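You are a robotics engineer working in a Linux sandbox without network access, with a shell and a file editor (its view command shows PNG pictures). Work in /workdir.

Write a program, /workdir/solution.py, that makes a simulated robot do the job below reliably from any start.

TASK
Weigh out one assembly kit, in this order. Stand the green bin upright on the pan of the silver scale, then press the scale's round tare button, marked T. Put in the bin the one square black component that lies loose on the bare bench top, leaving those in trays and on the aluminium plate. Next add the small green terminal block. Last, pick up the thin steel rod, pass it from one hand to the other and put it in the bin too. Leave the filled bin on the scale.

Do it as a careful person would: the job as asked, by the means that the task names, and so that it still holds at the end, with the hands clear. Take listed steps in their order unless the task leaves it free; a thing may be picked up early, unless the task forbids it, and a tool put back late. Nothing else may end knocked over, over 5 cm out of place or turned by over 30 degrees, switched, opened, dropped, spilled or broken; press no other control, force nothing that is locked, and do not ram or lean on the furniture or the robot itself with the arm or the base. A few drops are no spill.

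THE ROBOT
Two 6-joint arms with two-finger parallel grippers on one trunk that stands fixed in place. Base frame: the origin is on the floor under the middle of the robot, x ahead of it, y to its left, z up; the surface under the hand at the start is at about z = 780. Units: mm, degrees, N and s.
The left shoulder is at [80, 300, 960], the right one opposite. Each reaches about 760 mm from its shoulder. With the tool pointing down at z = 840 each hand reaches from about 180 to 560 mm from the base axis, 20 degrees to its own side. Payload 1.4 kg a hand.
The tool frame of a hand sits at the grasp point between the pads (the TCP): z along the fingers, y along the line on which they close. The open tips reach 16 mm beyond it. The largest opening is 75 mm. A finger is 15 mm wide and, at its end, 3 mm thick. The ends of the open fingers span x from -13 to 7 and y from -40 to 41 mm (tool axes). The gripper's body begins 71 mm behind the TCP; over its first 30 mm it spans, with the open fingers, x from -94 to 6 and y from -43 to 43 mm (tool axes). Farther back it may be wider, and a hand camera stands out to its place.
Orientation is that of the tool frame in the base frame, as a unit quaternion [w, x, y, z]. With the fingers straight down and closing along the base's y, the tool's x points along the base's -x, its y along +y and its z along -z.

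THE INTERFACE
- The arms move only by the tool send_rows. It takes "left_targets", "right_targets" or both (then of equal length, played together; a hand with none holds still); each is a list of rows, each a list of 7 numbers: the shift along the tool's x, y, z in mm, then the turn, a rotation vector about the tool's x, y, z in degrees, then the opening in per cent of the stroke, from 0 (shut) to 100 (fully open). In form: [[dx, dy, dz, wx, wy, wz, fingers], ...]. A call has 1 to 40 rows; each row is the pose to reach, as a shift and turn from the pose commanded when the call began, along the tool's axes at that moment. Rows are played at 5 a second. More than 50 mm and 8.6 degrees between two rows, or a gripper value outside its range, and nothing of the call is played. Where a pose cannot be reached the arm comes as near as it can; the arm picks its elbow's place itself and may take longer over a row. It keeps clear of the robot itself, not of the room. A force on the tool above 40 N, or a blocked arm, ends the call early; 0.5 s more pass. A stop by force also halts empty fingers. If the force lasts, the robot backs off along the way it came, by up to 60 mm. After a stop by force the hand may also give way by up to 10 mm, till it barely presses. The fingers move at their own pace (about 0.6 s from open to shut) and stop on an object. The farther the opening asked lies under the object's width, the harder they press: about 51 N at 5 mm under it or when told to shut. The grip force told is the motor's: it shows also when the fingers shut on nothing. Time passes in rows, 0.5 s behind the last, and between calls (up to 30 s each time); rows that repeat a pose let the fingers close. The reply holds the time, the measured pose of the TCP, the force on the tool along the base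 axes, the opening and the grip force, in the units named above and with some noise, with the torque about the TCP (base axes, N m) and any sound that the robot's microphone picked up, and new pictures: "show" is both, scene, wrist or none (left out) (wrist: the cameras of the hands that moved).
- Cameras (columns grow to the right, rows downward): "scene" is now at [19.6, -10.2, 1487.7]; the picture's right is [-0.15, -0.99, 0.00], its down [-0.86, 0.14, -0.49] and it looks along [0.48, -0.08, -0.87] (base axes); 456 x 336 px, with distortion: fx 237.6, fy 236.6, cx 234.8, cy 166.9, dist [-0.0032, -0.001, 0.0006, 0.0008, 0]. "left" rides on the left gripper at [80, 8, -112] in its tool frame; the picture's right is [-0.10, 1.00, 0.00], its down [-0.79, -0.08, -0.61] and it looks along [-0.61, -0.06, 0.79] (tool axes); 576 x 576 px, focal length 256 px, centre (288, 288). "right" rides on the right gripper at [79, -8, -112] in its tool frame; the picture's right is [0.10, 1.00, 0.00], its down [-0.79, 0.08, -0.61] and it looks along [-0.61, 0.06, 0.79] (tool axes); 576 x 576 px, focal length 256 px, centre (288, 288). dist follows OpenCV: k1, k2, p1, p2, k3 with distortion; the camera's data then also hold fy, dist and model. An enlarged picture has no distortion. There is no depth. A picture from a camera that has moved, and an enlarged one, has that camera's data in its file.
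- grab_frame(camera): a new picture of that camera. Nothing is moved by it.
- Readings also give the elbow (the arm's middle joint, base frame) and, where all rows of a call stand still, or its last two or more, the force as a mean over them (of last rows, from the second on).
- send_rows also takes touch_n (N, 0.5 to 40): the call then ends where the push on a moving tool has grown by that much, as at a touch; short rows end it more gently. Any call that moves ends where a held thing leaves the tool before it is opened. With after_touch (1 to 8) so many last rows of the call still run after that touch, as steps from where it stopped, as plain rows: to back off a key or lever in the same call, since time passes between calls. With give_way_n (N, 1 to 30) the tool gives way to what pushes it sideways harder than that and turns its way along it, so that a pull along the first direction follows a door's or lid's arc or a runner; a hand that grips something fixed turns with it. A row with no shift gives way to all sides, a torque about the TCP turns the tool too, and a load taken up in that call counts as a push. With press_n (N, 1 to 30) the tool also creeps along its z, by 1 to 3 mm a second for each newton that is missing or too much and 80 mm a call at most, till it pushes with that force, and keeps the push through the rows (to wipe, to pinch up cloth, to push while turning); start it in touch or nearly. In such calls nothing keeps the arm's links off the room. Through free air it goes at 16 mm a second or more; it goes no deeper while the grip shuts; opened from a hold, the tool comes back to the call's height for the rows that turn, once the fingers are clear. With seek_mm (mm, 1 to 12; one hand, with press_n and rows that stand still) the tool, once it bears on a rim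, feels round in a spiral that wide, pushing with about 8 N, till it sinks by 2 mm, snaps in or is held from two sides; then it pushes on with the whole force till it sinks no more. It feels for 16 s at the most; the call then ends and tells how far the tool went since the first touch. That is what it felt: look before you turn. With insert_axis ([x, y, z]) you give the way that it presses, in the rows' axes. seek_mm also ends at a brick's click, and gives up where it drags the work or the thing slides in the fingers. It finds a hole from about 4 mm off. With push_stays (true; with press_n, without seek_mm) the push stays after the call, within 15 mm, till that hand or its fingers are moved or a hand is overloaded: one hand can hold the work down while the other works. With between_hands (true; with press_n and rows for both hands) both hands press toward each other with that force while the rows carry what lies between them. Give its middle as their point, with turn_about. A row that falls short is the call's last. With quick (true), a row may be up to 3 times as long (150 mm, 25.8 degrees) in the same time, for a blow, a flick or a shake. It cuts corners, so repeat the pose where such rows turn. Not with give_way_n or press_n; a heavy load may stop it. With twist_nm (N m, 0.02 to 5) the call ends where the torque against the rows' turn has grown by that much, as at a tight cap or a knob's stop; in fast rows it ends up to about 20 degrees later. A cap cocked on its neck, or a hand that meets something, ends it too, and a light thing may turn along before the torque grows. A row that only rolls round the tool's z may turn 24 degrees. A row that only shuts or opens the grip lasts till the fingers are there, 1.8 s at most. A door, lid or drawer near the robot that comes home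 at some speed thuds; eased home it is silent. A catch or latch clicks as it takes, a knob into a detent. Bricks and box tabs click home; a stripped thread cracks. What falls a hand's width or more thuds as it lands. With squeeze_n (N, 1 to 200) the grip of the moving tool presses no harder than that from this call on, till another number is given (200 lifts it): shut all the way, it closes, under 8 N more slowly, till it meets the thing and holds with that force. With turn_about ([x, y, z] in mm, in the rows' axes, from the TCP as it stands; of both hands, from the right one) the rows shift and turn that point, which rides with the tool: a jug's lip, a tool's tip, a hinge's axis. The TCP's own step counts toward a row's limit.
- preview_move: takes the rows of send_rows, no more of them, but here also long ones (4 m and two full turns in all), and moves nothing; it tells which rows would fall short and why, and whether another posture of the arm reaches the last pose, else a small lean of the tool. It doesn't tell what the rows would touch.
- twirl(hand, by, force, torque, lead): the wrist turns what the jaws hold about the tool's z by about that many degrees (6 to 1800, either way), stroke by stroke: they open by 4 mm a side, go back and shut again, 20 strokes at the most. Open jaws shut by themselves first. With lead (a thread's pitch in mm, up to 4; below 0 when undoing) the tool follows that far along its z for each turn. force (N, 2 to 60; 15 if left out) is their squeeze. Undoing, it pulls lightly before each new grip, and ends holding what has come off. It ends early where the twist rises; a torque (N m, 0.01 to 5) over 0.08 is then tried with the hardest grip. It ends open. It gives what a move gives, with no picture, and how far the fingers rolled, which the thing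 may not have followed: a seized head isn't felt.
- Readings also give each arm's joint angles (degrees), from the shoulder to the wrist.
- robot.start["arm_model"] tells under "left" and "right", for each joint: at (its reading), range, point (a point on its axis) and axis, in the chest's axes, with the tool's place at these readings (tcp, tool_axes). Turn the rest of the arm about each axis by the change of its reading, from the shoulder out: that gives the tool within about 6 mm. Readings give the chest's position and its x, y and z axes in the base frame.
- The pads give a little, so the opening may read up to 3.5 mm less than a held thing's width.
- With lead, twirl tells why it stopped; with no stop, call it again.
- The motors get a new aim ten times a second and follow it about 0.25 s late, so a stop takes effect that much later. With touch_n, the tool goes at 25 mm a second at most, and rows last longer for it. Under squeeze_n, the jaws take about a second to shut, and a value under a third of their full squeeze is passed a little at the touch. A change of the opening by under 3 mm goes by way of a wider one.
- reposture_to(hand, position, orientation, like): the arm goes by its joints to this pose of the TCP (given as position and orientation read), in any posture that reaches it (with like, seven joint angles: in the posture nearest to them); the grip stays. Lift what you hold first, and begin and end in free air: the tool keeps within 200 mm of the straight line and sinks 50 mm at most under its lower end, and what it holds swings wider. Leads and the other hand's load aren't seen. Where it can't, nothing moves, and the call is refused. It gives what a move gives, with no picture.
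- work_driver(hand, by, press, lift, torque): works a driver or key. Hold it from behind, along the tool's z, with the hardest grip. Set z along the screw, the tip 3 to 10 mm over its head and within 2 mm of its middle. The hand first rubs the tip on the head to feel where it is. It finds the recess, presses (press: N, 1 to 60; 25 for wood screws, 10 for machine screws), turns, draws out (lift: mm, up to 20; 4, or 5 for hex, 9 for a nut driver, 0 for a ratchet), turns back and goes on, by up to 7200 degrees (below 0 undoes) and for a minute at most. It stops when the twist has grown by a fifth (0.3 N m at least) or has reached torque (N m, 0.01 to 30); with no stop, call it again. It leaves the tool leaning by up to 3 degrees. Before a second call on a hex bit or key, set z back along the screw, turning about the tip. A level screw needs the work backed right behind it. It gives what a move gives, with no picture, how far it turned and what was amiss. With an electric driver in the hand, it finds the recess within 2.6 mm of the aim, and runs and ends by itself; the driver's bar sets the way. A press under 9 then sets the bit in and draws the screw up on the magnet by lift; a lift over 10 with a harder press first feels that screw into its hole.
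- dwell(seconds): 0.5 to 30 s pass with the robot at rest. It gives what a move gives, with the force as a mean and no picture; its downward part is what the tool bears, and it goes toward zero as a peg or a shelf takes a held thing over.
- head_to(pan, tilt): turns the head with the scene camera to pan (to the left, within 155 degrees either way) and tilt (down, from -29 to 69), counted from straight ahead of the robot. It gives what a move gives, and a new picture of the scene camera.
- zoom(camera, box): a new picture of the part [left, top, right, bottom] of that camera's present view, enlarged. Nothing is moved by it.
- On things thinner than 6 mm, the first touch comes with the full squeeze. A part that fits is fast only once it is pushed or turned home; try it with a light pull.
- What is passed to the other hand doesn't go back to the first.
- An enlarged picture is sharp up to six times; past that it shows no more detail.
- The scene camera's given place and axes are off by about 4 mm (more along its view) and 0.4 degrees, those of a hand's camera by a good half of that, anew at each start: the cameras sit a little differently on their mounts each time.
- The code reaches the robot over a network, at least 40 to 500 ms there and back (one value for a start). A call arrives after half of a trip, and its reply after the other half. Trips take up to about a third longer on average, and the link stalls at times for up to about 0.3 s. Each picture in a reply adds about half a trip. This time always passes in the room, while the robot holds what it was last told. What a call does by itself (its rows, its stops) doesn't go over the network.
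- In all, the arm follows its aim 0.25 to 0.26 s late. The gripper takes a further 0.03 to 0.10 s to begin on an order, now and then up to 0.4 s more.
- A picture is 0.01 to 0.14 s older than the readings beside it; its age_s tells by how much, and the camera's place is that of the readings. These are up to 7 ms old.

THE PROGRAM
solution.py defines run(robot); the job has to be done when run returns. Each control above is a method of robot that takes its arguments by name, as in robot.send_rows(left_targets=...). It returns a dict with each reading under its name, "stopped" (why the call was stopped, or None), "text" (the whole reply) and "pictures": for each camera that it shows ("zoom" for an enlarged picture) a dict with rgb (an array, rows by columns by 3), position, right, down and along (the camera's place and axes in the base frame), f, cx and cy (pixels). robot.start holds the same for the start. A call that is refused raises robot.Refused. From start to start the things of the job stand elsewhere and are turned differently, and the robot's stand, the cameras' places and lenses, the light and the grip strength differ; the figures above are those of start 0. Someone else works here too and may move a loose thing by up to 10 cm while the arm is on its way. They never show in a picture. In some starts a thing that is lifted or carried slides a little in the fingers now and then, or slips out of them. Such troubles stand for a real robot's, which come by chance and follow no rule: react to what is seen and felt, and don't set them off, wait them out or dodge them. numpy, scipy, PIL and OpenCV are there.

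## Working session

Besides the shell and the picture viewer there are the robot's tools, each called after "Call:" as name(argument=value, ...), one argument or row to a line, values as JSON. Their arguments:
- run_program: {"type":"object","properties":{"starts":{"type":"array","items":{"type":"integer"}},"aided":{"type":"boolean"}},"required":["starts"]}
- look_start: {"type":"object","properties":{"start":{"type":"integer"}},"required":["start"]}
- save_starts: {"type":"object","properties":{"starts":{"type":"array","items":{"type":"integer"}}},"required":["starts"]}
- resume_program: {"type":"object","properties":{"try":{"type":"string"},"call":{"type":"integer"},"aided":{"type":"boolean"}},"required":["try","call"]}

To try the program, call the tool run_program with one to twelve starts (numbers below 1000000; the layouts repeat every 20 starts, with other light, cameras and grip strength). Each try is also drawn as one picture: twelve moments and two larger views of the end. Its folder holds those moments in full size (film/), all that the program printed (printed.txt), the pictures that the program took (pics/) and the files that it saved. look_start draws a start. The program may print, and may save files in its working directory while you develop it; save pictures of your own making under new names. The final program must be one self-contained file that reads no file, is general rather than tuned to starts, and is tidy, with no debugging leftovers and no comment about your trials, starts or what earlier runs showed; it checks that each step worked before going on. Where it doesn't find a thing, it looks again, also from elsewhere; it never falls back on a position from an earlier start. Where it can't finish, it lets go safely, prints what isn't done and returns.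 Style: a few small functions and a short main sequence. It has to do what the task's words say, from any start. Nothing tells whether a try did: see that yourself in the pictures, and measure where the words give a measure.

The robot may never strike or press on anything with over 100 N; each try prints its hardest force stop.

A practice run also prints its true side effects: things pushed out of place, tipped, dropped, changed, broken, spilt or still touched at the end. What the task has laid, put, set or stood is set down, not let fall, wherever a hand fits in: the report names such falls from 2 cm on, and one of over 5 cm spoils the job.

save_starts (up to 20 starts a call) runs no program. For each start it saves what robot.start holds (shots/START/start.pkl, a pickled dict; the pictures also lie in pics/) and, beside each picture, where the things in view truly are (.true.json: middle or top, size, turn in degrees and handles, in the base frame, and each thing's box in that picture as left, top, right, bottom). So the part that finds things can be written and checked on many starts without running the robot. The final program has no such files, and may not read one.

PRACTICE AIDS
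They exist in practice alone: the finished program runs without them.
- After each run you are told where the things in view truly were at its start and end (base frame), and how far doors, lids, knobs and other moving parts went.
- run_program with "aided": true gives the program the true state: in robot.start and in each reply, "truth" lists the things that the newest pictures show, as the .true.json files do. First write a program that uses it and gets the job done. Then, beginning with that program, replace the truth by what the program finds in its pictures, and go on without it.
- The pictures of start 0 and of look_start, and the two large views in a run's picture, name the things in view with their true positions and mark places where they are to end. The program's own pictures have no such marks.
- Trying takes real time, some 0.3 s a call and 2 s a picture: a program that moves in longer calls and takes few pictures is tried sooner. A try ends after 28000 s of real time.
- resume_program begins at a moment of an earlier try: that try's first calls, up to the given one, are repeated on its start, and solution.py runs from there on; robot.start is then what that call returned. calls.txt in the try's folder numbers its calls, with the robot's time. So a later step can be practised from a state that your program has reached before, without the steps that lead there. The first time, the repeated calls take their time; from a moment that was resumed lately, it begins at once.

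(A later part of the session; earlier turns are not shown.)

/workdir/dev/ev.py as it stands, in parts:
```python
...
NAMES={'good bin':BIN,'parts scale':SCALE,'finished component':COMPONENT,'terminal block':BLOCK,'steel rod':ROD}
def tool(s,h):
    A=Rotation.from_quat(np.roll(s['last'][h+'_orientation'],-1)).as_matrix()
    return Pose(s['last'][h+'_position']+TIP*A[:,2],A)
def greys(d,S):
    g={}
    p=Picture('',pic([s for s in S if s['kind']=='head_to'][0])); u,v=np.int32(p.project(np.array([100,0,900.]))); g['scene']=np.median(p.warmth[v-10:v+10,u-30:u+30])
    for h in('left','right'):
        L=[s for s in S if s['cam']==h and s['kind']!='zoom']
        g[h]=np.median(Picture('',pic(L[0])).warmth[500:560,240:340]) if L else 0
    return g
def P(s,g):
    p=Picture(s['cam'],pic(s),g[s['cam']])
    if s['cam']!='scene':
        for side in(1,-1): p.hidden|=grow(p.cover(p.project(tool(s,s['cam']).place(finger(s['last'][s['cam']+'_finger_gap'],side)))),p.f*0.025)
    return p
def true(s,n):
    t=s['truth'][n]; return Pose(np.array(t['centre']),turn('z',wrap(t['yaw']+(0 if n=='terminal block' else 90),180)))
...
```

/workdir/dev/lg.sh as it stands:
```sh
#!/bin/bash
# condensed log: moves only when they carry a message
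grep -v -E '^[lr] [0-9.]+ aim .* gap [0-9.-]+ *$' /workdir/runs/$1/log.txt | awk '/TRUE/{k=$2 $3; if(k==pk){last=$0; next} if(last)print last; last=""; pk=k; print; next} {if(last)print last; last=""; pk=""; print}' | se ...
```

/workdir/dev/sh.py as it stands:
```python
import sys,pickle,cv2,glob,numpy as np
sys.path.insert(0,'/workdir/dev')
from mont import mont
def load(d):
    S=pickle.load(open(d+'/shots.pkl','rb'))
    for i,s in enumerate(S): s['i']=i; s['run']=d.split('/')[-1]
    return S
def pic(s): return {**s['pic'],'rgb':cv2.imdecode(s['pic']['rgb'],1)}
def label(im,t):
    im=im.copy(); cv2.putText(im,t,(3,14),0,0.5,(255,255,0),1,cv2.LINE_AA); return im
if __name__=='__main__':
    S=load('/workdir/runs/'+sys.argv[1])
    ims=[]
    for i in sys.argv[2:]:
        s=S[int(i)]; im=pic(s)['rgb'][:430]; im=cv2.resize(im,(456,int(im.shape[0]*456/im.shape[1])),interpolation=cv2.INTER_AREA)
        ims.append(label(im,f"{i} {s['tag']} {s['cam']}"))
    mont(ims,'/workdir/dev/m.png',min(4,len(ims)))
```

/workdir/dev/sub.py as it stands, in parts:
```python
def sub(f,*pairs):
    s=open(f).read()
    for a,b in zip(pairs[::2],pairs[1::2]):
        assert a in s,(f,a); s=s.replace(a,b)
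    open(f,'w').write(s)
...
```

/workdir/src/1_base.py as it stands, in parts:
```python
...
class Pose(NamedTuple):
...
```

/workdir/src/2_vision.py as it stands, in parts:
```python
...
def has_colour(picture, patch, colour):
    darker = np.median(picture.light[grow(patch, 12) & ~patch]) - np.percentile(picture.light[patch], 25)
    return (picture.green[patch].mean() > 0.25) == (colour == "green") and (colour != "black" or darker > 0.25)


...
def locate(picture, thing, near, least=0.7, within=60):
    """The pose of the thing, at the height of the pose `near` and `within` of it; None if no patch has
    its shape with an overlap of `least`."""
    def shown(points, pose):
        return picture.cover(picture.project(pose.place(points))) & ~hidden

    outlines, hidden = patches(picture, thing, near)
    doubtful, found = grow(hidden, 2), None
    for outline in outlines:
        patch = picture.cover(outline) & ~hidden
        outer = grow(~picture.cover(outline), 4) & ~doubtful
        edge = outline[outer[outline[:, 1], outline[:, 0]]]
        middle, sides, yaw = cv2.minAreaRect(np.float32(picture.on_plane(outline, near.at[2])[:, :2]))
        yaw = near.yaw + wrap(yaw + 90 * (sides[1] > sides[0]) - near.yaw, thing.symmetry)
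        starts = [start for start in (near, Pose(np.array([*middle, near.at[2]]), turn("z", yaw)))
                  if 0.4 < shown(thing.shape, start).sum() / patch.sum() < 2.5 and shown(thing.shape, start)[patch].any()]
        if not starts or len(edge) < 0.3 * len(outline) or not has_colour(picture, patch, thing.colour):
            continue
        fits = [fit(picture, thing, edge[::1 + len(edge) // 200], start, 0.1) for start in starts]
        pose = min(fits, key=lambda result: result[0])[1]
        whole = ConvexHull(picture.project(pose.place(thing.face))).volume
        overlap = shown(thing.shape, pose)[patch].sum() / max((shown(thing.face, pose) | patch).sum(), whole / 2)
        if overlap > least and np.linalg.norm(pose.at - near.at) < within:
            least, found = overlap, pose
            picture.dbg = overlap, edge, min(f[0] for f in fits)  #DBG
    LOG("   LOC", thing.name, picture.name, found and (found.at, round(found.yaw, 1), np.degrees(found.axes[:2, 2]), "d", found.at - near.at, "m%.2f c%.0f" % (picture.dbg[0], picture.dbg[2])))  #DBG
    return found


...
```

Call:
run_program(
  starts=[45,20,9,26,28],
  aided=true,
)

```text
start 45: the program ran to its end; ended at 375 s after 340 calls; force stops 0; side effects: none; picture: runs/013_start45/film.png
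truly, at the start (base frame, mm): good bin middle [350.0, 100.0, 810.0], turned -90.0 degrees; parts scale pan top [388.0, -100.0, 798.0], turned -90.0 degrees; parts scale tare button middle [284.0, -155.0, 799.0], slid to -0.0 (shut 0.0, open 2.0); finished component middle [210.0, 60.0, 783.0], turned -90.0 degrees; terminal block middle [420.0, -260.0, 787.0], turned -90.0 degrees; steel rod middle [260.0, -270.0, 783.0], turned -90.0 degrees; parts scale middle [370.0, -100.0, 789.0], turned -90.0 degrees; reject bin middle [560.0, 290.0, 810.0], turned -90.0 degrees; batch card middle [435.0, -385.0, 780.0], turned -87.0 degrees
truly, at the end (base frame, mm): good bin middle [391.0, -97.0, 828.0], turned -90.0 degrees; parts scale pan top [388.0, -100.0, 798.0], turned -90.0 degrees; parts scale tare button middle [284.0, -155.0, 799.0], slid to -0.0 (shut 0.0, open 2.0); finished component middle [357.0, -100.0, 805.0], turned -91.0 degrees; terminal block middle [420.0, -102.0, 809.0], turned -86.0 degrees; steel rod middle [395.0, -102.0, 815.0], turned 1.0 degrees; batch card middle [435.0, -385.0, 780.0], turned -87.0 degrees; finished component middle [558.0, -525.0, 807.0], turned -89.0 degrees; finished component middle [515.0, -591.0, 790.0], turned -89.0 degrees; upper front blister tray middle [536.0, -591.0, 805.0], turned -90.0 degrees; blister tray middle [536.0, -591.0, 788.0], turned -90.0 degrees; reject bin middle [560.0, 290.0, 810.0], turned -90.0 degrees; finished component middle [558.0, -591.0, 807.0], turned -88.0 degrees; finished component middle [601.0, -525.0, 807.0], turned -90.0 degrees; parts scale middle [370.0, -100.0, 789.0], turned -90.0 degrees; finished component middle [601.0, -558.0, 807.0], turned -89.0 degrees
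truly, parts that move: parts scale tare button slides from 0 (shut) to 2 (open) mm: -0 at the start, -0 to 2 on the way, -0 at the end; second near bristle tips slides from 0 (shut) to 28 (open) mm: -0 at the start, -0 to -0 on the way, -0 at the end; first near bristle tuft turns from 0 (shut) to 50 (open) degrees: 0 at the start, 0 to 0 on the way, 0 at the end; first near bristle tips slides from 0 (shut) to 28 (open) mm: -0 at the start, -0 to -0 on the way, -0 at the end; first left bristle tuft turns from 0 (shut) to 50 (open) degrees: 0 at the start, 0 to 0 on the way, 0 at the end; first left bristle tips slides from 0 (shut) to 28 (open) mm: -0 at the start, -0 to -0 on the way, -0 at the end; second near bristle tuft turns from 0 (shut) to 50 (open) degrees: -0 at the start, -0 to -0 on the way, -0 at the end
['blind steel rod', 'blind terminal block', 'leave black component@185,20,-20']
Trying again: FAULT.
The kit is weighed out.

start 20: the program ran to its end; ended at 336 s after 350 calls; force stops 0; side effects: none; picture: runs/013_start20/film.png
truly, at the start (base frame, mm): good bin middle [400.0, 150.0, 810.0], turned -90.0 degrees; parts scale pan top [438.0, -50.0, 798.0], turned -90.0 degrees; parts scale tare button middle [334.0, -105.0, 799.0], slid to -0.0 (shut 0.0, open 2.0); finished component middle [260.0, 110.0, 783.0], turned -90.0 degrees; terminal block middle [470.0, -210.0, 787.0], turned -90.0 degrees; steel rod middle [310.0, -220.0, 783.0], turned -90.0 degrees; parts scale middle [420.0, -50.0, 789.0], turned -90.0 degrees; reject bin middle [610.0, 340.0, 810.0], turned -90.0 degrees; batch card middle [485.0, -335.0, 780.0], turned -87.0 degrees
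truly, at the end (base frame, mm): good bin middle [441.0, -50.0, 828.0], turned -89.0 degrees; parts scale pan top [438.0, -50.0, 798.0], turned -90.0 degrees; parts scale tare button middle [334.0, -105.0, 799.0], slid to -0.0 (shut 0.0, open 2.0); finished component middle [401.0, -43.0, 805.0], turned -179.0 degrees; terminal block middle [468.0, -55.0, 809.0], turned -87.0 degrees; steel rod middle [446.0, -49.0, 816.0], turned 10.0 degrees; batch card middle [485.0, -335.0, 780.0], turned -87.0 degrees; finished component middle [565.0, -541.0, 790.0], turned -89.0 degrees; upper front blister tray middle [586.0, -541.0, 805.0], turned -90.0 degrees; finished component middle [608.0, -475.0, 807.0], turned -89.0 degrees; blister tray middle [586.0, -541.0, 788.0], turned -90.0 degrees; finished component middle [608.0, -541.0, 807.0], turned -88.0 degrees; reject bin middle [610.0, 340.0, 810.0], turned -90.0 degrees; finished component middle [651.0, -475.0, 807.0], turned -90.0 degrees; finished component middle [651.0, -508.0, 807.0], turned -89.0 degrees; hex key middle [475.0, -740.0, 782.0], turned -75.0 degrees
truly, parts that move: parts scale tare button slides from 0 (shut) to 2 (open) mm: -0 at the start, -0 to 2 on the way, -0 at the end; first near bristle tips slides from 0 (shut) to 28 (open) mm: -0 at the start, -0 to -0 on the way, -0 at the end; first near bristle tuft turns from 0 (shut) to 50 (open) degrees: 0 at the start, 0 to 0 on the way, 0 at the end; first left bristle tuft turns from 0 (shut) to 50 (open) degrees: 0 at the start, 0 to 0 on the way, 0 at the end; first left bristle tips slides from 0 (shut) to 28 (open) mm: -0 at the start, -0 to -0 on the way, -0 at the end; second near bristle tips slides from 0 (shut) to 28 (open) mm: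 -0 at the start, -0 to -0 on the way, -0 at the end; second near bristle tuft turns from 0 (shut) to 50 (open) degrees: -0 at the start, -0 to -0 on the way, -0 at the end
['blind steel rod', 'blind terminal block', 'leave black component@200,110,-40']
Trying again: FAULT.
The kit is weighed out.

start 9: the program ran to its end; ended at 378 s after 297 calls; force stops 0; side effects: none; picture: runs/013_start9/film.png
truly, at the start (base frame, mm): good bin middle [400.0, 200.0, 810.0], turned -90.0 degrees; parts scale pan top [438.0, 0.0, 798.0], turned -90.0 degrees; parts scale tare button middle [334.0, -55.0, 799.0], slid to -0.0 (shut 0.0, open 2.0); finished component middle [260.0, 160.0, 783.0], turned -90.0 degrees; terminal block middle [470.0, -160.0, 787.0], turned -90.0 degrees; steel rod middle [310.0, -170.0, 783.0], turned -90.0 degrees; batch card middle [485.0, -285.0, 780.0], turned -87.0 degrees; finished component middle [565.0, -491.0, 790.0], turned -89.0 degrees; upper front blister tray middle [587.0, -491.0, 805.0], turned -90.0 degrees; blister tray middle [587.0, -491.0, 788.0], turned -90.0 degrees; finished component middle [608.0, -491.0, 807.0], turned -88.0 degrees; second near bristle tuft middle [714.0, -288.0, 895.0], turned to -0.0 degrees (shut 0.0, open 50.0); parts scale middle [420.0, 0.0, 789.0], turned -90.0 degrees; second near bristle tips middle [714.0, -288.0, 927.0], slid to -0.0 (shut 0.0, open 28.0); first near bristle tuft middle [714.0, -256.0, 895.0], turned to 0.0 degrees (shut 0.0, open 50.0); first near bristle tips middle [714.0, -256.0, 927.0], slid to -0.0 (shut 0.0, open 28.0)
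truly, at the end (base frame, mm): good bin middle [443.0, -2.0, 828.0], turned -89.0 degrees; parts scale pan top [438.0, 0.0, 798.0], turned -90.0 degrees; parts scale tare button middle [334.0, -55.0, 799.0], slid to -0.0 (shut 0.0, open 2.0); finished component middle [413.0, -2.0, 805.0], turned 89.0 degrees; terminal block middle [471.0, -5.0, 809.0], turned -86.0 degrees; steel rod middle [440.0, 1.0, 815.0], turned 18.0 degrees; batch card middle [485.0, -285.0, 780.0], turned -87.0 degrees; finished component middle [565.0, -491.0, 790.0], turned -89.0 degrees; upper front blister tray middle [587.0, -491.0, 805.0], turned -90.0 degrees; blister tray middle [587.0, -491.0, 788.0], turned -90.0 degrees; finished component middle [608.0, -425.0, 807.0], turned -89.0 degrees; finished component middle [608.0, -491.0, 807.0], turned -88.0 degrees; hex key middle [475.0, -690.0, 782.0], turned -75.0 degrees; reject bin middle [610.0, 390.0, 810.0], turned -90.0 degrees; finished component middle [651.0, -425.0, 807.0], turned -90.0 degrees; finished component middle [651.0, -458.0, 807.0], turned -89.0 degrees
truly, parts that move: parts scale tare button slides from 0 (shut) to 2 (open) mm: -0 at the start, -0 to 2 on the way, -0 at the end; second near bristle tuft turns from 0 (shut) to 50 (open) degrees: -0 at the start, -0 to -0 on the way, -0 at the end; second near bristle tips slides from 0 (shut) to 28 (open) mm: -0 at the start, -0 to -0 on the way, -0 at the end; first near bristle tuft turns from 0 (shut) to 50 (open) degrees: 0 at the start, 0 to 0 on the way, 0 at the end; first near bristle tips slides from 0 (shut) to 28 (open) mm: -0 at the start, -0 to -0 on the way, -0 at the end; first left bristle tuft turns from 0 (shut) to 50 (open) degrees: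 0 at the start, 0 to 0 on the way, 0 at the end; first left bristle tips slides from 0 (shut) to 28 (open) mm: -0 at the start, -0 to -0 on the way, -0 at the end
['beside black component']
Trying again: the black component slipped out of the fingers.
The kit is weighed out.

start 26: the program ran to its end; ended at 340 s after 270 calls; force stops 0; side effects: none; picture: runs/013_start26/film.png
truly, at the start (base frame, mm): good bin middle [450.0, 200.0, 810.0], turned -90.0 degrees; parts scale pan top [488.0, 0.0, 798.0], turned -90.0 degrees; parts scale tare button middle [384.0, -55.0, 799.0], slid to -0.0 (shut 0.0, open 2.0); finished component middle [310.0, 160.0, 783.0], turned -90.0 degrees; terminal block middle [520.0, -160.0, 787.0], turned -90.0 degrees; steel rod middle [360.0, -170.0, 783.0], turned -90.0 degrees; batch card middle [535.0, -285.0, 780.0], turned -87.0 degrees; finished component middle [615.0, -491.0, 790.0], turned -89.0 degrees; upper front blister tray middle [637.0, -491.0, 805.0], turned -90.0 degrees; blister tray middle [637.0, -491.0, 788.0], turned -90.0 degrees; parts scale middle [470.0, 0.0, 789.0], turned -90.0 degrees; finished component middle [701.0, -425.0, 807.0], turned -90.0 degrees; second near bristle tuft middle [764.0, -288.0, 895.0], turned to -0.0 degrees (shut 0.0, open 50.0); first near bristle tuft middle [764.0, -256.0, 895.0], turned to 0.0 degrees (shut 0.0, open 50.0); second near bristle tips middle [764.0, -288.0, 927.0], slid to -0.0 (shut 0.0, open 28.0); first near bristle tips middle [764.0, -256.0, 927.0], slid to -0.0 (shut 0.0, open 28.0)
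truly, at the end (base frame, mm): good bin middle [494.0, 2.0, 828.0], turned -91.0 degrees; parts scale pan top [488.0, 0.0, 798.0], turned -90.0 degrees; parts scale tare button middle [384.0, -55.0, 799.0], slid to -0.0 (shut 0.0, open 2.0); finished component middle [457.0, -16.0, 805.0], turned -90.0 degrees; terminal block middle [420.0, -133.0, 785.0], turned 8.0 degrees; steel rod middle [360.0, -170.0, 783.0], turned -90.0 degrees; batch card middle [535.0, -285.0, 780.0], turned -87.0 degrees; finished component middle [615.0, -491.0, 790.0], turned -89.0 degrees; upper front blister tray middle [637.0, -491.0, 805.0], turned -90.0 degrees; hex key middle [525.0, -690.0, 782.0], turned -75.0 degrees; blister tray middle [637.0, -491.0, 788.0], turned -90.0 degrees; finished component middle [658.0, -425.0, 807.0], turned -89.0 degrees; finished component middle [658.0, -491.0, 807.0], turned -88.0 degrees; reject bin middle [660.0, 390.0, 810.0], turned -90.0 degrees
truly, parts that move: parts scale tare button slides from 0 (shut) to 2 (open) mm: -0 at the start, -0 to 2 on the way, -0 at the end; second near bristle tuft turns from 0 (shut) to 50 (open) degrees: -0 at the start, -0 to -0 on the way, -0 at the end; first near bristle tuft turns from 0 (shut) to 50 (open) degrees: 0 at the start, 0 to 0 on the way, 0 at the end; second near bristle tips slides from 0 (shut) to 28 (open) mm: -0 at the start, -0 to -0 on the way, -0 at the end; first near bristle tips slides from 0 (shut) to 28 (open) mm: -0 at the start, -0 to -0 on the way, -0 at the end; first left bristle tips slides from 0 (shut) to 28 (open) mm: -0 at the start, -0 to -0 on the way, -0 at the end; first left bristle tuft turns from 0 (shut) to 50 (open) degrees: 0 at the start, 0 to 0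 on the way, 0 at the end
['beside terminal block']
Trying again: the terminal block slipped out of the fingers.
Trying again: the right hand does not see its target where it was.
Trying again: the right hand does not see its target where it was.
Trying again: the right hand does not see its target where it was.
Trying again: the right hand does not see its target where it was.
Trying again: the right hand does not see its target where it was.
Trying again: the right hand does not see its target where it was.
Trying again: the right hand does not see its target where it was.
Stopped, as no attempt was seen to work. Not done: add the terminal block; pass the rod over and add it.

start 28: the program ran to its end; ended at 322 s after 324 calls; force stops 0; side effects: terminal block was dropped, not set down; terminal block was let fall 11 cm into its place; picture: runs/013_start28/film.png
truly, at the start (base frame, mm): good bin middle [500.0, 200.0, 810.0], turned -90.0 degrees; parts scale pan top [538.0, 0.0, 798.0], turned -90.0 degrees; parts scale tare button middle [434.0, -55.0, 799.0], slid to -0.0 (shut 0.0, open 2.0); finished component middle [360.0, 160.0, 783.0], turned -90.0 degrees; terminal block middle [570.0, -160.0, 787.0], turned -90.0 degrees; steel rod middle [410.0, -170.0, 783.0], turned -90.0 degrees; batch card middle [585.0, -285.0, 780.0], turned -87.0 degrees; parts scale middle [520.0, 0.0, 789.0], turned -90.0 degrees; upper front blister tray middle [687.0, -491.0, 805.0], turned -90.0 degrees; blister tray middle [687.0, -491.0, 788.0], turned -90.0 degrees; second near bristle tuft middle [814.0, -288.0, 895.0], turned to -0.0 degrees (shut 0.0, open 50.0); first near bristle tuft middle [814.0, -256.0, 895.0], turned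 to 0.0 degrees (shut 0.0, open 50.0); second near bristle tips middle [814.0, -288.0, 927.0], slid to -0.0 (shut 0.0, open 28.0); first near bristle tips middle [814.0, -256.0, 927.0], slid to -0.0 (shut 0.0, open 28.0); finished component middle [751.0, -524.0, 807.0], turned -91.0 degrees; first left bristle tuft middle [833.0, -231.0, 896.0], turned to 0.0 degrees (shut 0.0, open 50.0)
truly, at the end (base frame, mm): good bin middle [539.0, -8.0, 828.0], turned -85.0 degrees; parts scale pan top [538.0, 0.0, 798.0], turned -90.0 degrees; parts scale tare button middle [434.0, -55.0, 799.0], slid to -0.0 (shut 0.0, open 2.0); finished component middle [523.0, -32.0, 805.0], turned -89.0 degrees; terminal block middle [584.0, -166.0, 787.0], turned -126.0 degrees; steel rod middle [410.0, -170.0, 783.0], turned -90.0 degrees; batch card middle [585.0, -285.0, 780.0], turned -87.0 degrees; finished component middle [665.0, -491.0, 790.0], turned -89.0 degrees
truly, parts that move: parts scale tare button slides from 0 (shut) to 2 (open) mm: -0 at the start, -0 to 1.6 on the way, -0 at the end; second near bristle tuft turns from 0 (shut) to 50 (open) degrees: -0 at the start, -0 to -0 on the way, -0 at the end; first near bristle tuft turns from 0 (shut) to 50 (open) degrees: 0 at the start, 0 to 0 on the way, 0 at the end; second near bristle tips slides from 0 (shut) to 28 (open) mm: -0 at the start, -0 to -0 on the way, -0 at the end; first near bristle tips slides from 0 (shut) to 28 (open) mm: -0 at the start, -0 to -0 on the way, -0 at the end; first left bristle tuft turns from 0 (shut) to 50 (open) degrees: 0 at the start, 0 to 0 on the way, 0 at the end; first left bristle tips slides from 0 (shut) to 28 (open) mm: -0 at the start, -0 to -0 on the way, -0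 at the end; bench power switch turns from 0 (shut) to 90 (open) degrees: 90 at the start, 90 to 90 on the way, 90 at the end
['rise black component', 'rise steel rod', 'rise terminal block']
Trying again: the left hand does not see its target where it was.
Trying again: the black component slipped out of the fingers.
Trying again: the terminal block slipped out of the fingers.
Trying again: the right hand does not see its target where it was.
Trying again: the right hand does not see its target where it was.
Trying again: the right hand does not see its target where it was.
Trying again: the right hand does not see its target where it was.
Trying again: the right hand does not see its target where it was.
Trying again: the right hand does not see its target where it was.
Trying again: the right hand does not see its target where it was.
Stopped, as no attempt was seen to work. Not done: add the terminal block; pass the rod over and add it.
```

```bash
cd /workdir && dev/lg.sh 013_start28 170 | grep -v -E 'scale scene' | sed -n '/FAULT drop terminal/,$p' | head -40; echo ------; dev/lg.sh 013_start26 170 | grep -v -E 'scale scene' | sed -n '/FAULT drop terminal/,$p' | head -32; cat dev/v.py
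```

```text
FAULT drop terminal block
 TRUE terminal block [584.0 -166.0 787.0] -126.0 0
r 205.2 aim [567.9 -153.9 909.5] err [-0.8 -0.5 -7.4] [-0.4 0.8 0.1] F [6.4 3.1 1.1] gap 70.3 [heard: thud] 
MISSED the terminal block slipped out of the fingers
STEP add terminal block
 #71 LOC green bin scene [563.8 -9.5 810. ] 4.5 d [15.4 -0.2 0. ] m0.95 c19
 #72 LOC green bin scene [548.4 -9.3 828. ] 4.4 d [-15.4 0.2 0. ] m0.98 c7
 #73 DISPLAY 1.0
 #74 LOC terminal block scene [592.9 -168.7 787. ] 55.9 d [14.7 -5.7 0. ] m0.91 c4
 #75 LOC terminal block scene [592.8 -168.6 787. ] 55.6 d [-0.1 0.1 0. ] m0.89 c7
 #76 LOC terminal block right None
MISSED the right hand does not see its target where it was
STEP add terminal block
 #79 LOC green bin scene [563.9 -9.5 810. ] 4.4 d [15.5 -0.2 0. ] m0.94 c19
 #80 LOC green bin scene [548.5 -9.3 828. ] 4.5 d [-15.4 0.2 0. ] m0.99 c7
 #81 DISPLAY 1.0
 #82 LOC terminal block scene [592.7 -168.9 787. ] 55.8 d [-0.1 -0.3 0. ] m0.86 c6
 #83 LOC terminal block scene [592.8 -168.8 787. ] 54.8 d [0.1 0.1 0. ] m0.89 c6
 #84 LOC terminal block right None
MISSED the right hand does not see its target where it was
STEP add terminal block
 #87 LOC green bin scene [563.8 -9.5 810. ] 4.5 d [15.3 -0.2 0. ] m0.95 c19
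 #88 LOC green bin scene [548.5 -9.3 828. ] 4.4 d [-15.3 0.2 0. ] m0.98 c7
 #89 DISPLAY 1.0
 #90 LOC terminal block scene [592.5 -168.8 787. ] 54.3 d [-0.3 -0. 0. ] m0.87 c8
 #91 LOC terminal block scene [592.8 -168.8 787. ] 54.9 d [0.3 0. 0. ] m0.91 c7
 #92 LOC terminal block right None
MISSED the right hand does not see its target where it was
STEP add terminal block
 #95 LOC green bin scene [563.8 -9.5 810. ] 4.4 d [15.3 -0.2 0. ] m0.95 c19
 #96 LOC green bin scene [548.5 -9.3 828. ] 4.4 d [-15.3 0.2 0. ] m0.99 c7
 #97 DISPLAY 1.0
 #98 LOC terminal block scene [592.5 -169. 787. ] 55.8 d [-0.3 -0.2 0. ] m0.91 c6
 #99 LOC terminal block scene [592.7 -168.9 787. ] 54.7 d [0.2 0.1 0. ] m0.92 c7
 #100 LOC terminal block right None
MISSED the right hand does not see its target where it was
STEP add terminal block
 #103 LOC green bin scene [563.8 -9.5 810. ] 4.4 d [15.3 -0.2 0. ] m0.95 c20
 #104 LOC green bin scene [548.4 -9.3 828. ] 4.4 d [-15.4 0.2 0. ] m0.98 c8
 #105 DISPLAY 1.0
------
FAULT drop terminal block
 TRUE terminal block [479.0 -102.0 785.0] 9.0 90
r 191.1 aim [516.7 -82.2 904.4] err [-1.6 0. -5. ] [-0.3 0.5 -0.2] F [0.4 0.3 0.6] gap 70.5 [heard: thud] 
MISSED the terminal block slipped out of the fingers
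STEP add terminal block
 #52 LOC green bin scene [516.8 -4.2 810. ] -0.9 d [14.4 -0.2 0. ] m0.96 c16
 #53 LOC green bin scene [502.3 -4. 828. ] -0.9 d [-14.5 0.2 0. ] m0.99 c6
 #54 DISPLAY 1.0
 #55 LOC terminal block scene [487.4 -109.7 787. ] 10.3 d [-40.8 59.1 -0. ] m0.89 c10
 #56 LOC terminal block scene [487.8 -109.9 787. ] 11.3 d [0.4 -0.2 -0. ] m0.89 c13
 TRUE terminal block [475.0 -104.0 786.0] 9.0 90
 TRUE terminal block [420.0 -133.0 785.0] 8.0 90
 #57 LOC terminal block right None
MISSED the right hand does not see its target where it was
STEP add terminal block
 #60 LOC green bin scene [517. -4.2 810. ] -1.0 d [14.7 -0.2 0. ] m0.96 c16
 #61 LOC green bin scene [502.3 -4. 828. ] -0.8 d [-14.7 0.2 0. ] m0.99 c6
 #62 DISPLAY 1.0
 #63 LOC terminal block scene [427.3 -141.5 787. ] 11.6 d [-60.5 -31.6 -0. ] m0.88 c10
 #64 LOC terminal block scene [427.8 -141.5 787. ] 9.6 d [0.5 0. -0. ] m0.88 c15
 #65 LOC terminal block right [422.7 -130.2 787. ] 7.8 d [-5.1 11.2 -0. ] m0.72 c40
 #66 LOC terminal block right None
MISSED the right hand does not see its target where it was
STEP add terminal block
 #69 LOC green bin scene [516.9 -4.2 810. ] -0.9 d [14.6 -0.3 0. ] m0.96 c16
 #70 LOC green bin scene [502.2 -3.9 828. ] -0.8 d [-14.7 0.3 0. ] m0.99 c6
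 #71 DISPLAY 1.0
 #72 LOC terminal block scene [427.5 -141.7 787. ] 10.0 d [-0.4 -0.2 -0. ] m0.94 c8
 #73 LOC terminal block scene [427.8 -141.6 787. ] 10.7 d [0.4 0.2 -0. ] m0.87 c15
 #74 LOC terminal block right [423. -130.7 787. ] 8.2 d [-4.8 10.9 0. ] m0.74 c45
 #75 LOC terminal block right None
MISSED the right hand does not see its target where it was
from ev import *
# v.py run:idx[:thing] ...   shows the picture and its masks
ims=[]; L={}
for a in sys.argv[1:]:
    r,i,*k=a.split(':'); d='/workdir/runs/'+r.replace('/','_start')
    if d not in L: S=load(d); L[d]=S,greys(d,S)
    S,g=L[d]; s=S[int(i)]; p=P(s,g); im=(255*(p.rgb/255.)**.6).astype(np.uint8)
    if k:
        n=[x for x in NAMES if k[0] in x][0]; th=NAMES[n]
        T=true(s,n) if n in s['truth'] else Pose(np.array([*tool(s,s['cam']).at[:2],785]) if s['cam']!='scene' else p.on_plane(np.array([[228,167.]]),785)[0])
        o,h=patches(p,th,T); im[h]=im[h]*[.7,.5,.5]
        for c in o: im[c[::2,1],c[::2,0]]=(255,255,0)
    if s['cam']!='scene' and s['kind']!='zoom': im=im[:335,60:516] if not k or k[0]=='bin' else cv2.resize(im[130:298,174:402],None,fx=2,fy=2,interpolation=cv2.INTER_NEAREST)
    elif s['cam']!='scene': im=cv2.resize(im,(335,335),interpolation=cv2.INTER_AREA)
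    ims.append(label(im,a))
mont(ims,'/workdir/dev/m.png',min(3,len(ims)))
```

```bash
cd /workdir/dev && python3 v.py 013/28:76 013/28:76:block 013/28:75 013/26:65:block 013/26:66 013/26:66:block
```

```text
(no output)
```

View /workdir/dev/m.png

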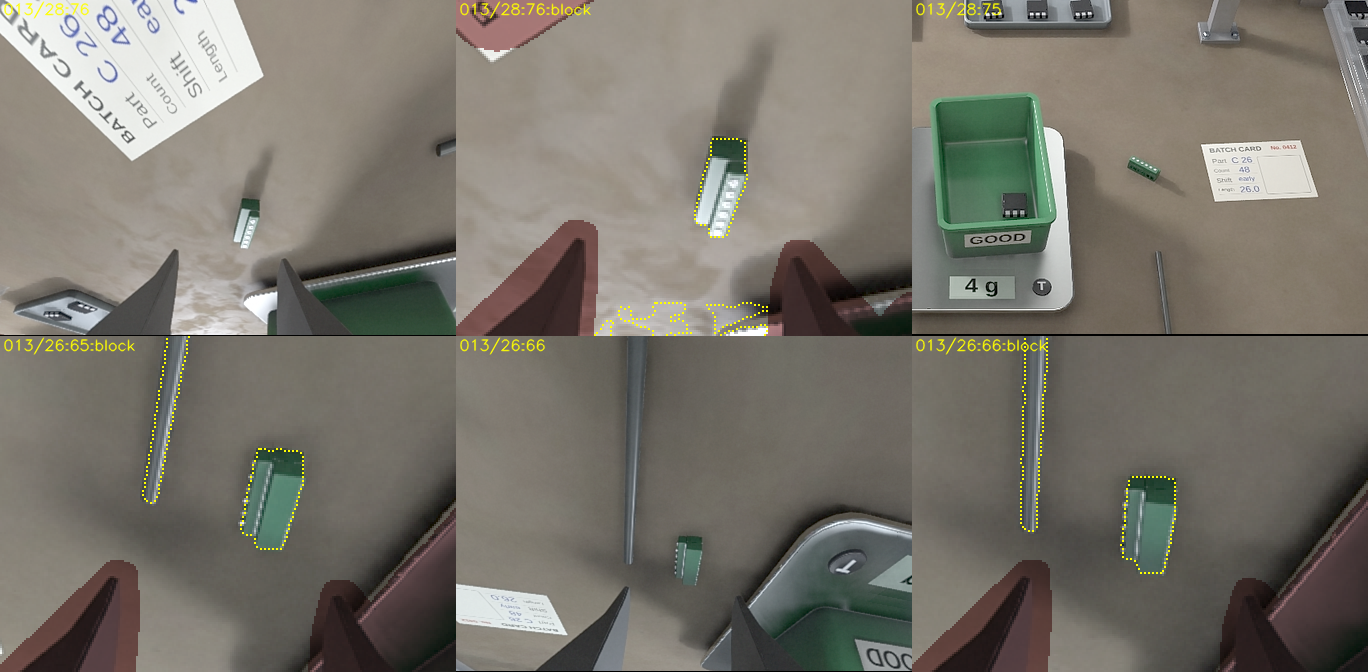

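```bash
cd /workdir/dev && cat ev.py sub.py; cat ev2.py | head -40; ls ../runs
```

```text
from sh import *
import time
def LOG(*a): pass
exec(''.join(open(f).read() for f in sorted(glob.glob('/workdir/src/*.py'))))
np.set_printoptions(precision=1,suppress=True,linewidth=200)
NAMES={'good bin':BIN,'parts scale':SCALE,'finished component':COMPONENT,'terminal block':BLOCK,'steel rod':ROD}
def tool(s,h):
    A=Rotation.from_quat(np.roll(s['last'][h+'_orientation'],-1)).as_matrix()
    return Pose(s['last'][h+'_position']+TIP*A[:,2],A)
def greys(d,S):
    g={}
    p=Picture('',pic([s for s in S if s['kind']=='head_to'][0])); u,v=np.int32(p.project(np.array([100,0,900.]))); g['scene']=np.median(p.warmth[v-10:v+10,u-30:u+30])
    for h in('left','right'):
        L=[s for s in S if s['cam']==h and s['kind']!='zoom']
        g[h]=np.median(Picture('',pic(L[0])).warmth[500:560,240:340]) if L else 0
    return g
def P(s,g):
    p=Picture(s['cam'],pic(s),g[s['cam']])
    if s['cam']!='scene':
        for side in(1,-1): p.hidden|=grow(p.cover(p.project(tool(s,s['cam']).place(finger(s['last'][s['cam']+'_finger_gap'],side)))),p.f*0.025)
    return p
def true(s,n):
    t=s['truth'][n]; return Pose(np.array(t['centre']),turn('z',wrap(t['yaw']+(0 if n=='terminal block' else 90),180)))
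def draw(p,thing,pose,t):
    im=(255*(p.rgb/255.)**.7).astype(np.uint8); im[p.hidden]//=2
    if pose is not None:
        cv2.polylines(im,[np.int32(cv2.convexHull(np.float32(p.project(pose.place(thing.shape))))*16)],True,(255,0,255),1,cv2.LINE_AA,4)
        [cv2.circle(im,tuple(map(int,np.round(e))),1,(255,255,0),-1) for e in p.dbg[1][::1+len(p.dbg[1])//200]]
    return label(im[:336] if im.shape[0]>400 and 'rod_' not in t else im,t)
def sub(f,*pairs):
    s=open(f).read()
    for a,b in zip(pairs[::2],pairs[1::2]):
        assert a in s,(f,a); s=s.replace(a,b)
    open(f,'w').write(s)
def between(f,a,b,new):
    s=open(f).read(); i=s.index(a); j=s.index(b,i) if b else len(s)
    open(f,'w').write(s[:i]+new+s[j:])
from ev import *
D=[(d,load(d)) for d in sorted(glob.glob('/workdir/runs/00[56]_*'))]
ims=[]
for t,c,n in [('terminal block','scene','terminal block'),('terminal block_low','right','terminal block'),('finished component','scene','finished component'),('bin','scene','good bin'),('bin','left','good bin'),('finished component_over','left','good bin')]:
    for d,S in [D[i] for i in (0,1,3,4,6)]:
        g=greys(d,S); s=[s for s in S if s['tag']==t and s['cam']==c][-1]; p=P(s,g); T=true(s,n); th=NAMES[n]
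        r=locate(p,th,T) if c=='scene' or th is not BIN else locate(p,th,T,tool(s,c).at,(50,50,2,3,3,30,.3))
        px=p.project((r or T).place(th.shape)); m=(px.min(0)+px.max(0))/2; w=min((px.max(0)-px.min(0)).max()*1.15+8,480); k=300/w
        M=np.array([[k,0,150-k*m[0]],[0,k,130-k*m[1]]])
        im=cv2.warpAffine((255*(p.rgb/255.)**.6).astype(np.uint8),M,(300,260),flags=cv2.INTER_CUBIC)
        for o in patches(p,th,T)[0]: cv2.polylines(im,[np.int32((o*k+M[:,2])*16)],True,(255,255,0),1,cv2.LINE_AA,4)
        if r: cv2.polylines(im,[np.int32(cv2.convexHull(np.float32(px*k+M[:,2]))*16)],True,(255,0,255),1,cv2.LINE_AA,4)
        ims.append(im)
mont(ims,'/workdir/dev/m.png',5)
002_start22
003_start0
004_start0
005_start7
006_start1
006_start10
006_start16
006_start3
006_start5
006_start6
007_start10
007_start16
007_start3
007_start5
007_start6
007_start7
008_start11
008_start12
008_start13
008_start2
008_start3
008_start4
008_start5
008_start7
008_start8
008_start9
009_start11
009_start12
009_start14
009_start15
009_start17
009_start18
009_start19
009_start2
010_start20
010_start21
010_start23
010_start24
010_start25
010_start26
010_start27
010_start28
010_start30
010_start36
010_start45
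010_start65
011_start20
011_start24
011_start26
011_start28
011_start45
011_start9
012_start20
012_start26
012_start28
012_start45
012_start9
013_start20
013_start26
013_start28
013_start45
013_start9
```

```bash
cd /workdir/dev && python3 - <<'E'
from sub import *
sub('../src/2_vision.py',
'''        if not starts or len(edge) < 0.3 * len(outline) or not has_colour(picture, patch, thing.colour):
''','''        if not starts or len(edge) < 0.3 * len(outline):
''',
'''        if overlap > least and''','''        picture.__dict__.setdefault("all", []).append((overlap, has_colour(picture, patch, thing.colour), pose))  #DBG
        overlap *= 1 if has_colour(picture, patch, thing.colour) else 0.74  # glare can hide a colour
        if overlap > least and''')
E
cat > t12.py <<'E'
from ev import *
from multiprocessing import Pool
def one(d):
    out=[]
    S=load(d); g=greys(d,S)
    for i,s in enumerate(S):
        if s['tag'].startswith('pick ') and s['cam']!='scene':
            th=[t for t in NAMES.values() if t.name==s['tag'][5:]][0]; n=[k for k in NAMES if NAMES[k] is th][0]
            if n not in s['truth']: continue
            p=P(s,g); T=true(s,n); T=Pose(np.array([*T.at[:2],780+th.half[2]]),T.axes)
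            r=locate(p,th,T,least=0.3)
            A=sorted([(round(o,2),bool(c),int(np.linalg.norm(q.at-T.at))) for o,c,q in getattr(p,'all',[]) if np.linalg.norm(q.at-T.at)<60],reverse=True)
            out.append((d.split('/')[-1],i,th.name,int(tool(s,s['cam']).at[2]),A))
    return out
if __name__=='__main__':
    R=sum(Pool(8).map(one,sorted(glob.glob('/workdir/runs/009_*')+glob.glob('/workdir/runs/01[013]_*'))),[])
    for n in set(r[2] for r in R):
        v=[r[4][0][0] for r in R if r[2]==n and r[4] and r[3]>800]; print(n,len(v),np.percentile(v,[0,5,25,50]).round(2).tolist())
    for r in R:
        A=r[4]
        if r[3]>800 and (not A or A[0][0]<0.72 or not A[0][1] or len(A)>1 and A[1][0]>0.4): print(r)
E
nproc; time python3 t12.py
```

```text
2
black component 77 [0.85, 0.86, 0.9, 0.93]
steel rod 56 [0.83, 0.84, 0.87, 0.9]
terminal block 81 [0.7, 0.72, 0.86, 0.9]
('010_start28', 23, 'black component', 823, [])
('010_start28', 31, 'black component', 820, [])
('011_start45', 37, 'black component', 930, [])
('011_start45', 45, 'black component', 930, [])
('011_start45', 53, 'black component', 928, [])
('011_start45', 61, 'black component', 931, [])
('011_start45', 69, 'black component', 928, [])
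('011_start45', 77, 'black component', 929, [])
('011_start45', 85, 'black component', 930, [])
('013_start26', 75, 'terminal block', 814, [(np.float64(0.7), True, 3)])
('013_start28', 76, 'terminal block', 820, [(np.float64(0.94), False, 10)])
('013_start28', 84, 'terminal block', 823, [(np.float64(0.92), False, 10)])
('013_start28', 92, 'terminal block', 818, [(np.float64(0.9), False, 9)])
('013_start28', 100, 'terminal block', 822, [(np.float64(0.91), False, 10)])
('013_start28', 108, 'terminal block', 819, [(np.float64(0.89), False, 11)])
('013_start28', 116, 'terminal block', 818, [(np.float64(0.9), False, 10)])
('013_start28', 124, 'terminal block', 820, [(np.float64(0.93), False, 11)])
real	0m34.561s
user	1m5.611s
sys	0m1.881s
```

```bash
cd /workdir && grep -h -E 'BESIDE' runs/013_*/log.txt | tr '\n' ' '; echo; grep -h DISPLAY runs/013_*/log.txt | tr -d ' DISPLAY' | tr '\n' ' '; echo; dev/lg.sh 013_start9 150 | grep -v -E 'scale scene' | sed -n '/FAULT drop/,$p' | head -24; echo; dev/lg.sh 013_start45 150 | grep -v -E 'scale scene' | sed -n '/MISSED FAULT/,$p' | head -40;  grep -c SHORT runs/013_*/log.txt
```

```text
   BESIDE 0.09    BESIDE 0.08    BESIDE 0.07    BESIDE 0.18    BESIDE 0.71    BESIDE 0.03    BESIDE 0.03    BESIDE 0.04    BESIDE 0.12    BESIDE 0.14    BESIDE 0.08 
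1.0 1.0 0.66 0.36 0.5 0.99 0.7 1.0 1.0 1.0 1.0 1.0 1.0 1.0 0.99 1.0 0.7 1.0 1.0 1.0 1.0 1.0 1.0 1.0 0.99 1.0 0.66 0.41 0.57 1.0 1.0 0.65 0.38 0.51 
FAULT drop black component
 TRUE finished component [335.0 315.0 783.0] 56.0 0
MISSED the black component slipped out of the fingers
STEP add black component
 #37 LOC green bin scene [454.6 -7.9 810. ] 0.7 d [12.3 -0.3 0. ] m0.95 c27
 #38 LOC green bin scene [442.1 -7.7 828. ] 0.6 d [-12.4 0.2 0. ] m0.98 c9
 #39 DISPLAY 1.0
 #40 LOC black component scene [333.3 318.3 783. ] -35.4 d [76. 157. 0.] m0.94 c9
 #41 LOC black component scene [333.3 318.1 783. ] -33.0 d [0. -0.2 0. ] m0.95 c12
 #42 LOC black component left [331.6 318.2 783. ] -37.5 d [-1.7 0.1 -0. ] m0.87 c11
 LOWERED 2 [-1. -0.1 -0.2] 11.03
 #43 LOC black component left [333.7 316.9 782.4] -38.2 d [2.1 -1.2 -0. ] m0.88 c17
 OFF 3.21
 TRUE finished component [333.0 312.0 783.0] 56.0 0
 SPOT Spotx=-36 y=0 lift=0 yaw=np.int640 pitch=10 roll=0
 TRUE finished component [330.0 312.0 898.0] 56.0 1
 TRUE finished component [408.0 -16.0 902.0] 95.0 6
 #44 LOC rim [444.7 4.3 825.6] -2.8 [2.1 -4. ] d [2.5 12. -2.4] [6 7 7 8 45 46 89 100 100 104 126 166]
 TRUE finished component [408.0 -10.0 878.0] 91.0 5
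 #45 LOC rim [445.3 4.3 825.8] -2.7 [2.7 -3.8] d [-0.5 2. 0.3] [9 9 10 10 10 10 22 99 124 129 142 150]
 TRUE finished component [410.0 -4.0 882.0] 91.0 5
 TRUE finished component [412.0 -5.0 807.0] 91.0 5
 LOWERED 2 [-0.1 -0.2 1.5] 13.85
 TRUE good bin [443.0 -5.0 828.0] -89.0 0

MISSED FAULT
 TRUE finished component [189.0 23.0 902.0] -111.0 1
 TRUE finished component [191.0 21.0 783.0] -111.0 0
 LOWERED 2 [0.5 -1.4 0.1] 12.52
STEP add black component
 #34 LOC green bin scene [399. -102.1 810. ] -1.2 d [10.6 -2.9 0. ] m0.94 c34
 #35 LOC green bin scene [388.4 -99.2 828. ] -1.3 d [-10.6 2.9 0. ] m0.97 c28
 #36 DISPLAY 1.0
 #37 LOC black component scene [185.8 21.4 783. ] -20.1 d [-20.8 -37.3 -0. ] m0.72 c6
 #38 LOC black component scene [186.2 21.3 783. ] -21.0 d [0.4 -0.1 -0. ] m0.82 c5
 #39 LOC black component left [184.2 17.7 783. ] -19.7 d [-1.9 -3.7 -0. ] m0.91 c38
 #40 LOC black component left [183.8 17.6 783. ] -21.4 d [-0.4 -0.1 -0. ] m0.91 c37
 LOWERED 2 [0.7 0.2 2.9] 11.54
 #41 LOC black component left [183.5 16.6 782.9] -21.1 d [-0.4 -1. 0. ] m0.86 c70
 OFF 1.64
 SPOT Spotx=-36 y=0 lift=0 yaw=np.int640 pitch=15 roll=0
 TRUE finished component [187.0 24.0 893.0] -113.0 1
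 TRUE finished component [353.0 -92.0 897.0] -93.0 42
 #42 LOC rim [392.8 -105. 832.8] 0.5 [-1.3 0. ] d [4.4 -5.9 4.7] [5 5 6 6 7 7 59 68 77 79 128 142]
 TRUE finished component [356.0 -99.0 887.0] -91.0 42
 #43 LOC rim [392.8 -105.1 832.5] 0.5 [-1.5 0.2] d [0.7 -0.1 -0.2] [6 6 7 7 7 7 15 90 93 93 96 109]
 TRUE finished component [354.0 -96.0 880.0] -91.0 41
 TRUE finished component [357.0 -100.0 813.0] -91.0 42
 LOWERED 2 [0.7 -1. 7.6] 15.33
 TRUE finished component [357.0 -100.0 805.0] -91.0 0
STEP add black component
 #46 LOC green bin scene [399. -102.2 810. ] -1.0 d [10.7 -3. 0. ] m0.95 c32
 #47 LOC green bin scene [388.4 -99.2 828. ] -1.3 d [-10.6 3. 0. ] m0.97 c29
 #48 DISPLAY 0.66
 BESIDE 0.03
 beside? False
STEP add terminal block
 #51 LOC green bin scene [399.1 -102.1 810. ] -1.1 d [10.7 -2.9 0. ] m0.95 c32
 #52 LOC green bin scene [388.3 -99.2 828. ] -1.3 d [-10.7 2.9 0. ] m0.96 c28
 #53
 #54
 #55 LOC terminal block left None
 #56 LOC terminal block left None
 #57 LOC terminal block left None
 #58 LOC terminal block left None
runs/013_start20/log.txt:0
runs/013_start26/log.txt:0
runs/013_start28/log.txt:0
runs/013_start45/log.txt:0
runs/013_start9/log.txt:0
```

```bash
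cd /workdir && sed -n '/MISSED the black component slipped/,/STEP add terminal/p' runs/013_start28/log.txt | sed -E 's/array\(//g; s/np.float64\(//g; s/[()\x27,]//g; s/  +/ /g; s/\[ /[/g' | grep -v -E 'PIC|scene' | sed -n '/SPOT/,$p' | cut -c1-150
```

```text
 SPOT Spotx=-24 y=-16 lift=0 yaw=np.int640 pitch=25 roll=-10
 TRUE finished component [358.0 159.0 897.0] -100.0 1
l 139.4 aim [359.9 159.5 900. ] err [-2.1 0.8 -5.1] [0.4 0.8 -0.2] F [-1.1 1.1 -2.4] gap 22.9 
 TRUE finished component [358.0 158.0 902.0] -100.0 0
l 140.2 aim [362. 158.7 905.1] err [-3.2 0.9 -5.2] [0.3 0.9 -0.1] F [0.9 -0.5 -1.8] gap 22.9 
 TRUE finished component [526.0 -20.0 906.0] -92.0 11
l 142.7 aim [526.8 -22.2 900. ] err [-1.1 2.7 3.8] [-0.1 -0.3 0.2] F [-10.6 7.9 -3.2] gap 22.9 
l 143.5 aim [526.8 -22.2 900. ] err [-0.9 2.7 4.1] [-0.1 -0.4 0.1] F [-6.7 4.9 -2.4] gap 22.9 
 TRUE finished component [527.0 -23.0 902.0] -92.0 11
l 144.3 aim [527.7 -24.9 895.9] err [-0.4 2.7 4.1] [-0.3 -0.6 0.2] F [-3. 1.8 1.3] gap 22.9 
 LOC rim [542.2 -5.3 826.5] 1.8 [1.2 -0.2] d [-8.6 0.8 -1.5] [8 8 9 10 10 11 12 69 82 95 119 153]
 TRUE finished component [518.0 -23.0 874.0] -90.0 10
l 146.6 aim [519.7 -24.9 880.4] err [-2. 1.5 -7. ] [0.4 0.8 -0.3] F [13.5 -7.8 1.8] gap 22.9 
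 LOC rim [543.3 -5. 827.7] 1.9 [0.9 -0.4] d [0.5 0.4 1.2] [8 8 9 9 9 9 77 119 133 141 148 173]
 TRUE finished component [519.0 -23.0 884.0] -90.0 11
l 148.9 aim [522.2 -23.6 892.7] err [-1.8 1.1 -9.7] [0.6 1.1 -0.4] F [2.8 -1.5 -0.9] gap 22.9 
 TRUE finished component [519.0 -23.0 869.0] -90.0 11
l 149.9 aim [522.1 -23.1 876.7] err [-2.5 0.8 -8.6] [0.6 1.1 -0.4] F [11.8 -9.2 0.6] gap 22.9 
 TRUE finished component [521.0 -24.0 859.0] -90.0 11
l 150.9 aim [522.8 -22.8 860.7] err [-1.1 -0.2 -3.8] [0.2 0.6 -0.3] F [2.4 -1.4 0.4] gap 22.9 
 TRUE finished component [518.0 -23.0 845.0] -90.0 11
l 151.9 aim [521.4 -21.9 844.7] err [-1.8 0.3 -1.6] [0.1 0.4 -0.3] F [-4.2 3.1 -0.2] gap 22.9 
 TRUE finished component [520.0 -24.0 837.0] -90.0 12
l 152.9 aim [522. -22.3 828.7] err [-0. 0.1 5.5] [-0.5 -0.3 -0.1] F [-4.7 3.3 -0.2] gap 22.9 
 TRUE finished component [520.0 -24.0 824.0] -90.0 11
l 154.0 aim [520.3 -22.1 815.5] err [0.6 -0.4 6.7] [-0.6 -0.5 -0.1] F [-1.8 1.7 1.1] gap 22.9 
 TRUE finished component [519.0 -23.0 817.0] -90.0 11
l 154.8 aim [519.7 -21.6 808.3] err [0.8 -0.6 6.8] [-0.7 -0.7 0. ] F [5.2 -4.4 0.8] gap 22.9 
 TRUE finished component [518.0 -22.0 811.0] -90.0 10
l 155.6 aim [519.5 -21.4 804.3] err [-0.2 0.8 4.4] [-0.4 -0.3 0.2] F [-9.3 5.6 0.4] gap 22.9 
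 TRUE finished component [521.0 -24.0 809.0] -90.0 11
l 156.4 aim [520.5 -22.8 800.3] err [1.2 0. 6.9] [-0.4 -0.5 0.1] F [-2.3 1.2 1.4] gap 22.9 
l 157.4 aim [520.5 -22.8 796.3] err [2.4 -0.9 9.9] [-0.5 -0.7 -0. ] F [-0.7 -0.3 1.8] gap 22.9 
l 158.2 aim [520.5 -22.8 792.3] err [3.5 -2. 13.4] [-0.7 -1. 0.1] F [0.8 -0.7 4.9] gap 22.9 
 LOWERED 3 [3.7 -2.8 1.9] 13.36
l 159.0 aim [520.5 -22.8 798.6] err [3.7 -1.9 7.5] [-0.7 -1. 0.1] F [-1.5 1.1 0.7] gap 22.9 
 TRUE good bin [539.0 -8.0 828.0] -85.0 0
 TRUE finished component [523.0 -32.0 805.0] -89.0 0
l 160.4 aim [520.5 -22.8 798.6] err [4.9 -3.5 9.6] [-1.1 -1.4 0. ] F [-0.2 0.8 1.9] gap 30.7 
l 162.4 aim [525.4 -26.4 900. ] err [0.6 0.3 -7.2] [0.2 0.4 0.1] F [10.1 -7.1 2.5] gap 30.7 
l 163.2 aim [524.8 -26.6 907.2] err [-0.2 1. -10. ] [0.5 0.9 0. ] F [-1.9 2.1 -2.3] gap 30.7 
l 164.1 aim [525.6 -27.4 910. ] err [-0.3 0.8 -8.3] [0.4 0.7 0. ] F [-1.9 1.3 -1.2] gap 30.7 
l 168.3 aim [270. 430. 980.] err [-0.2 0.5 -3.7] [0.1 0.2 0.1] F [-0.8 -2. -1.5] gap 30.7 
STEP add black component
 DISPLAY 0.7
 BESIDE 0.71
 beside? True
STEP add terminal block
```

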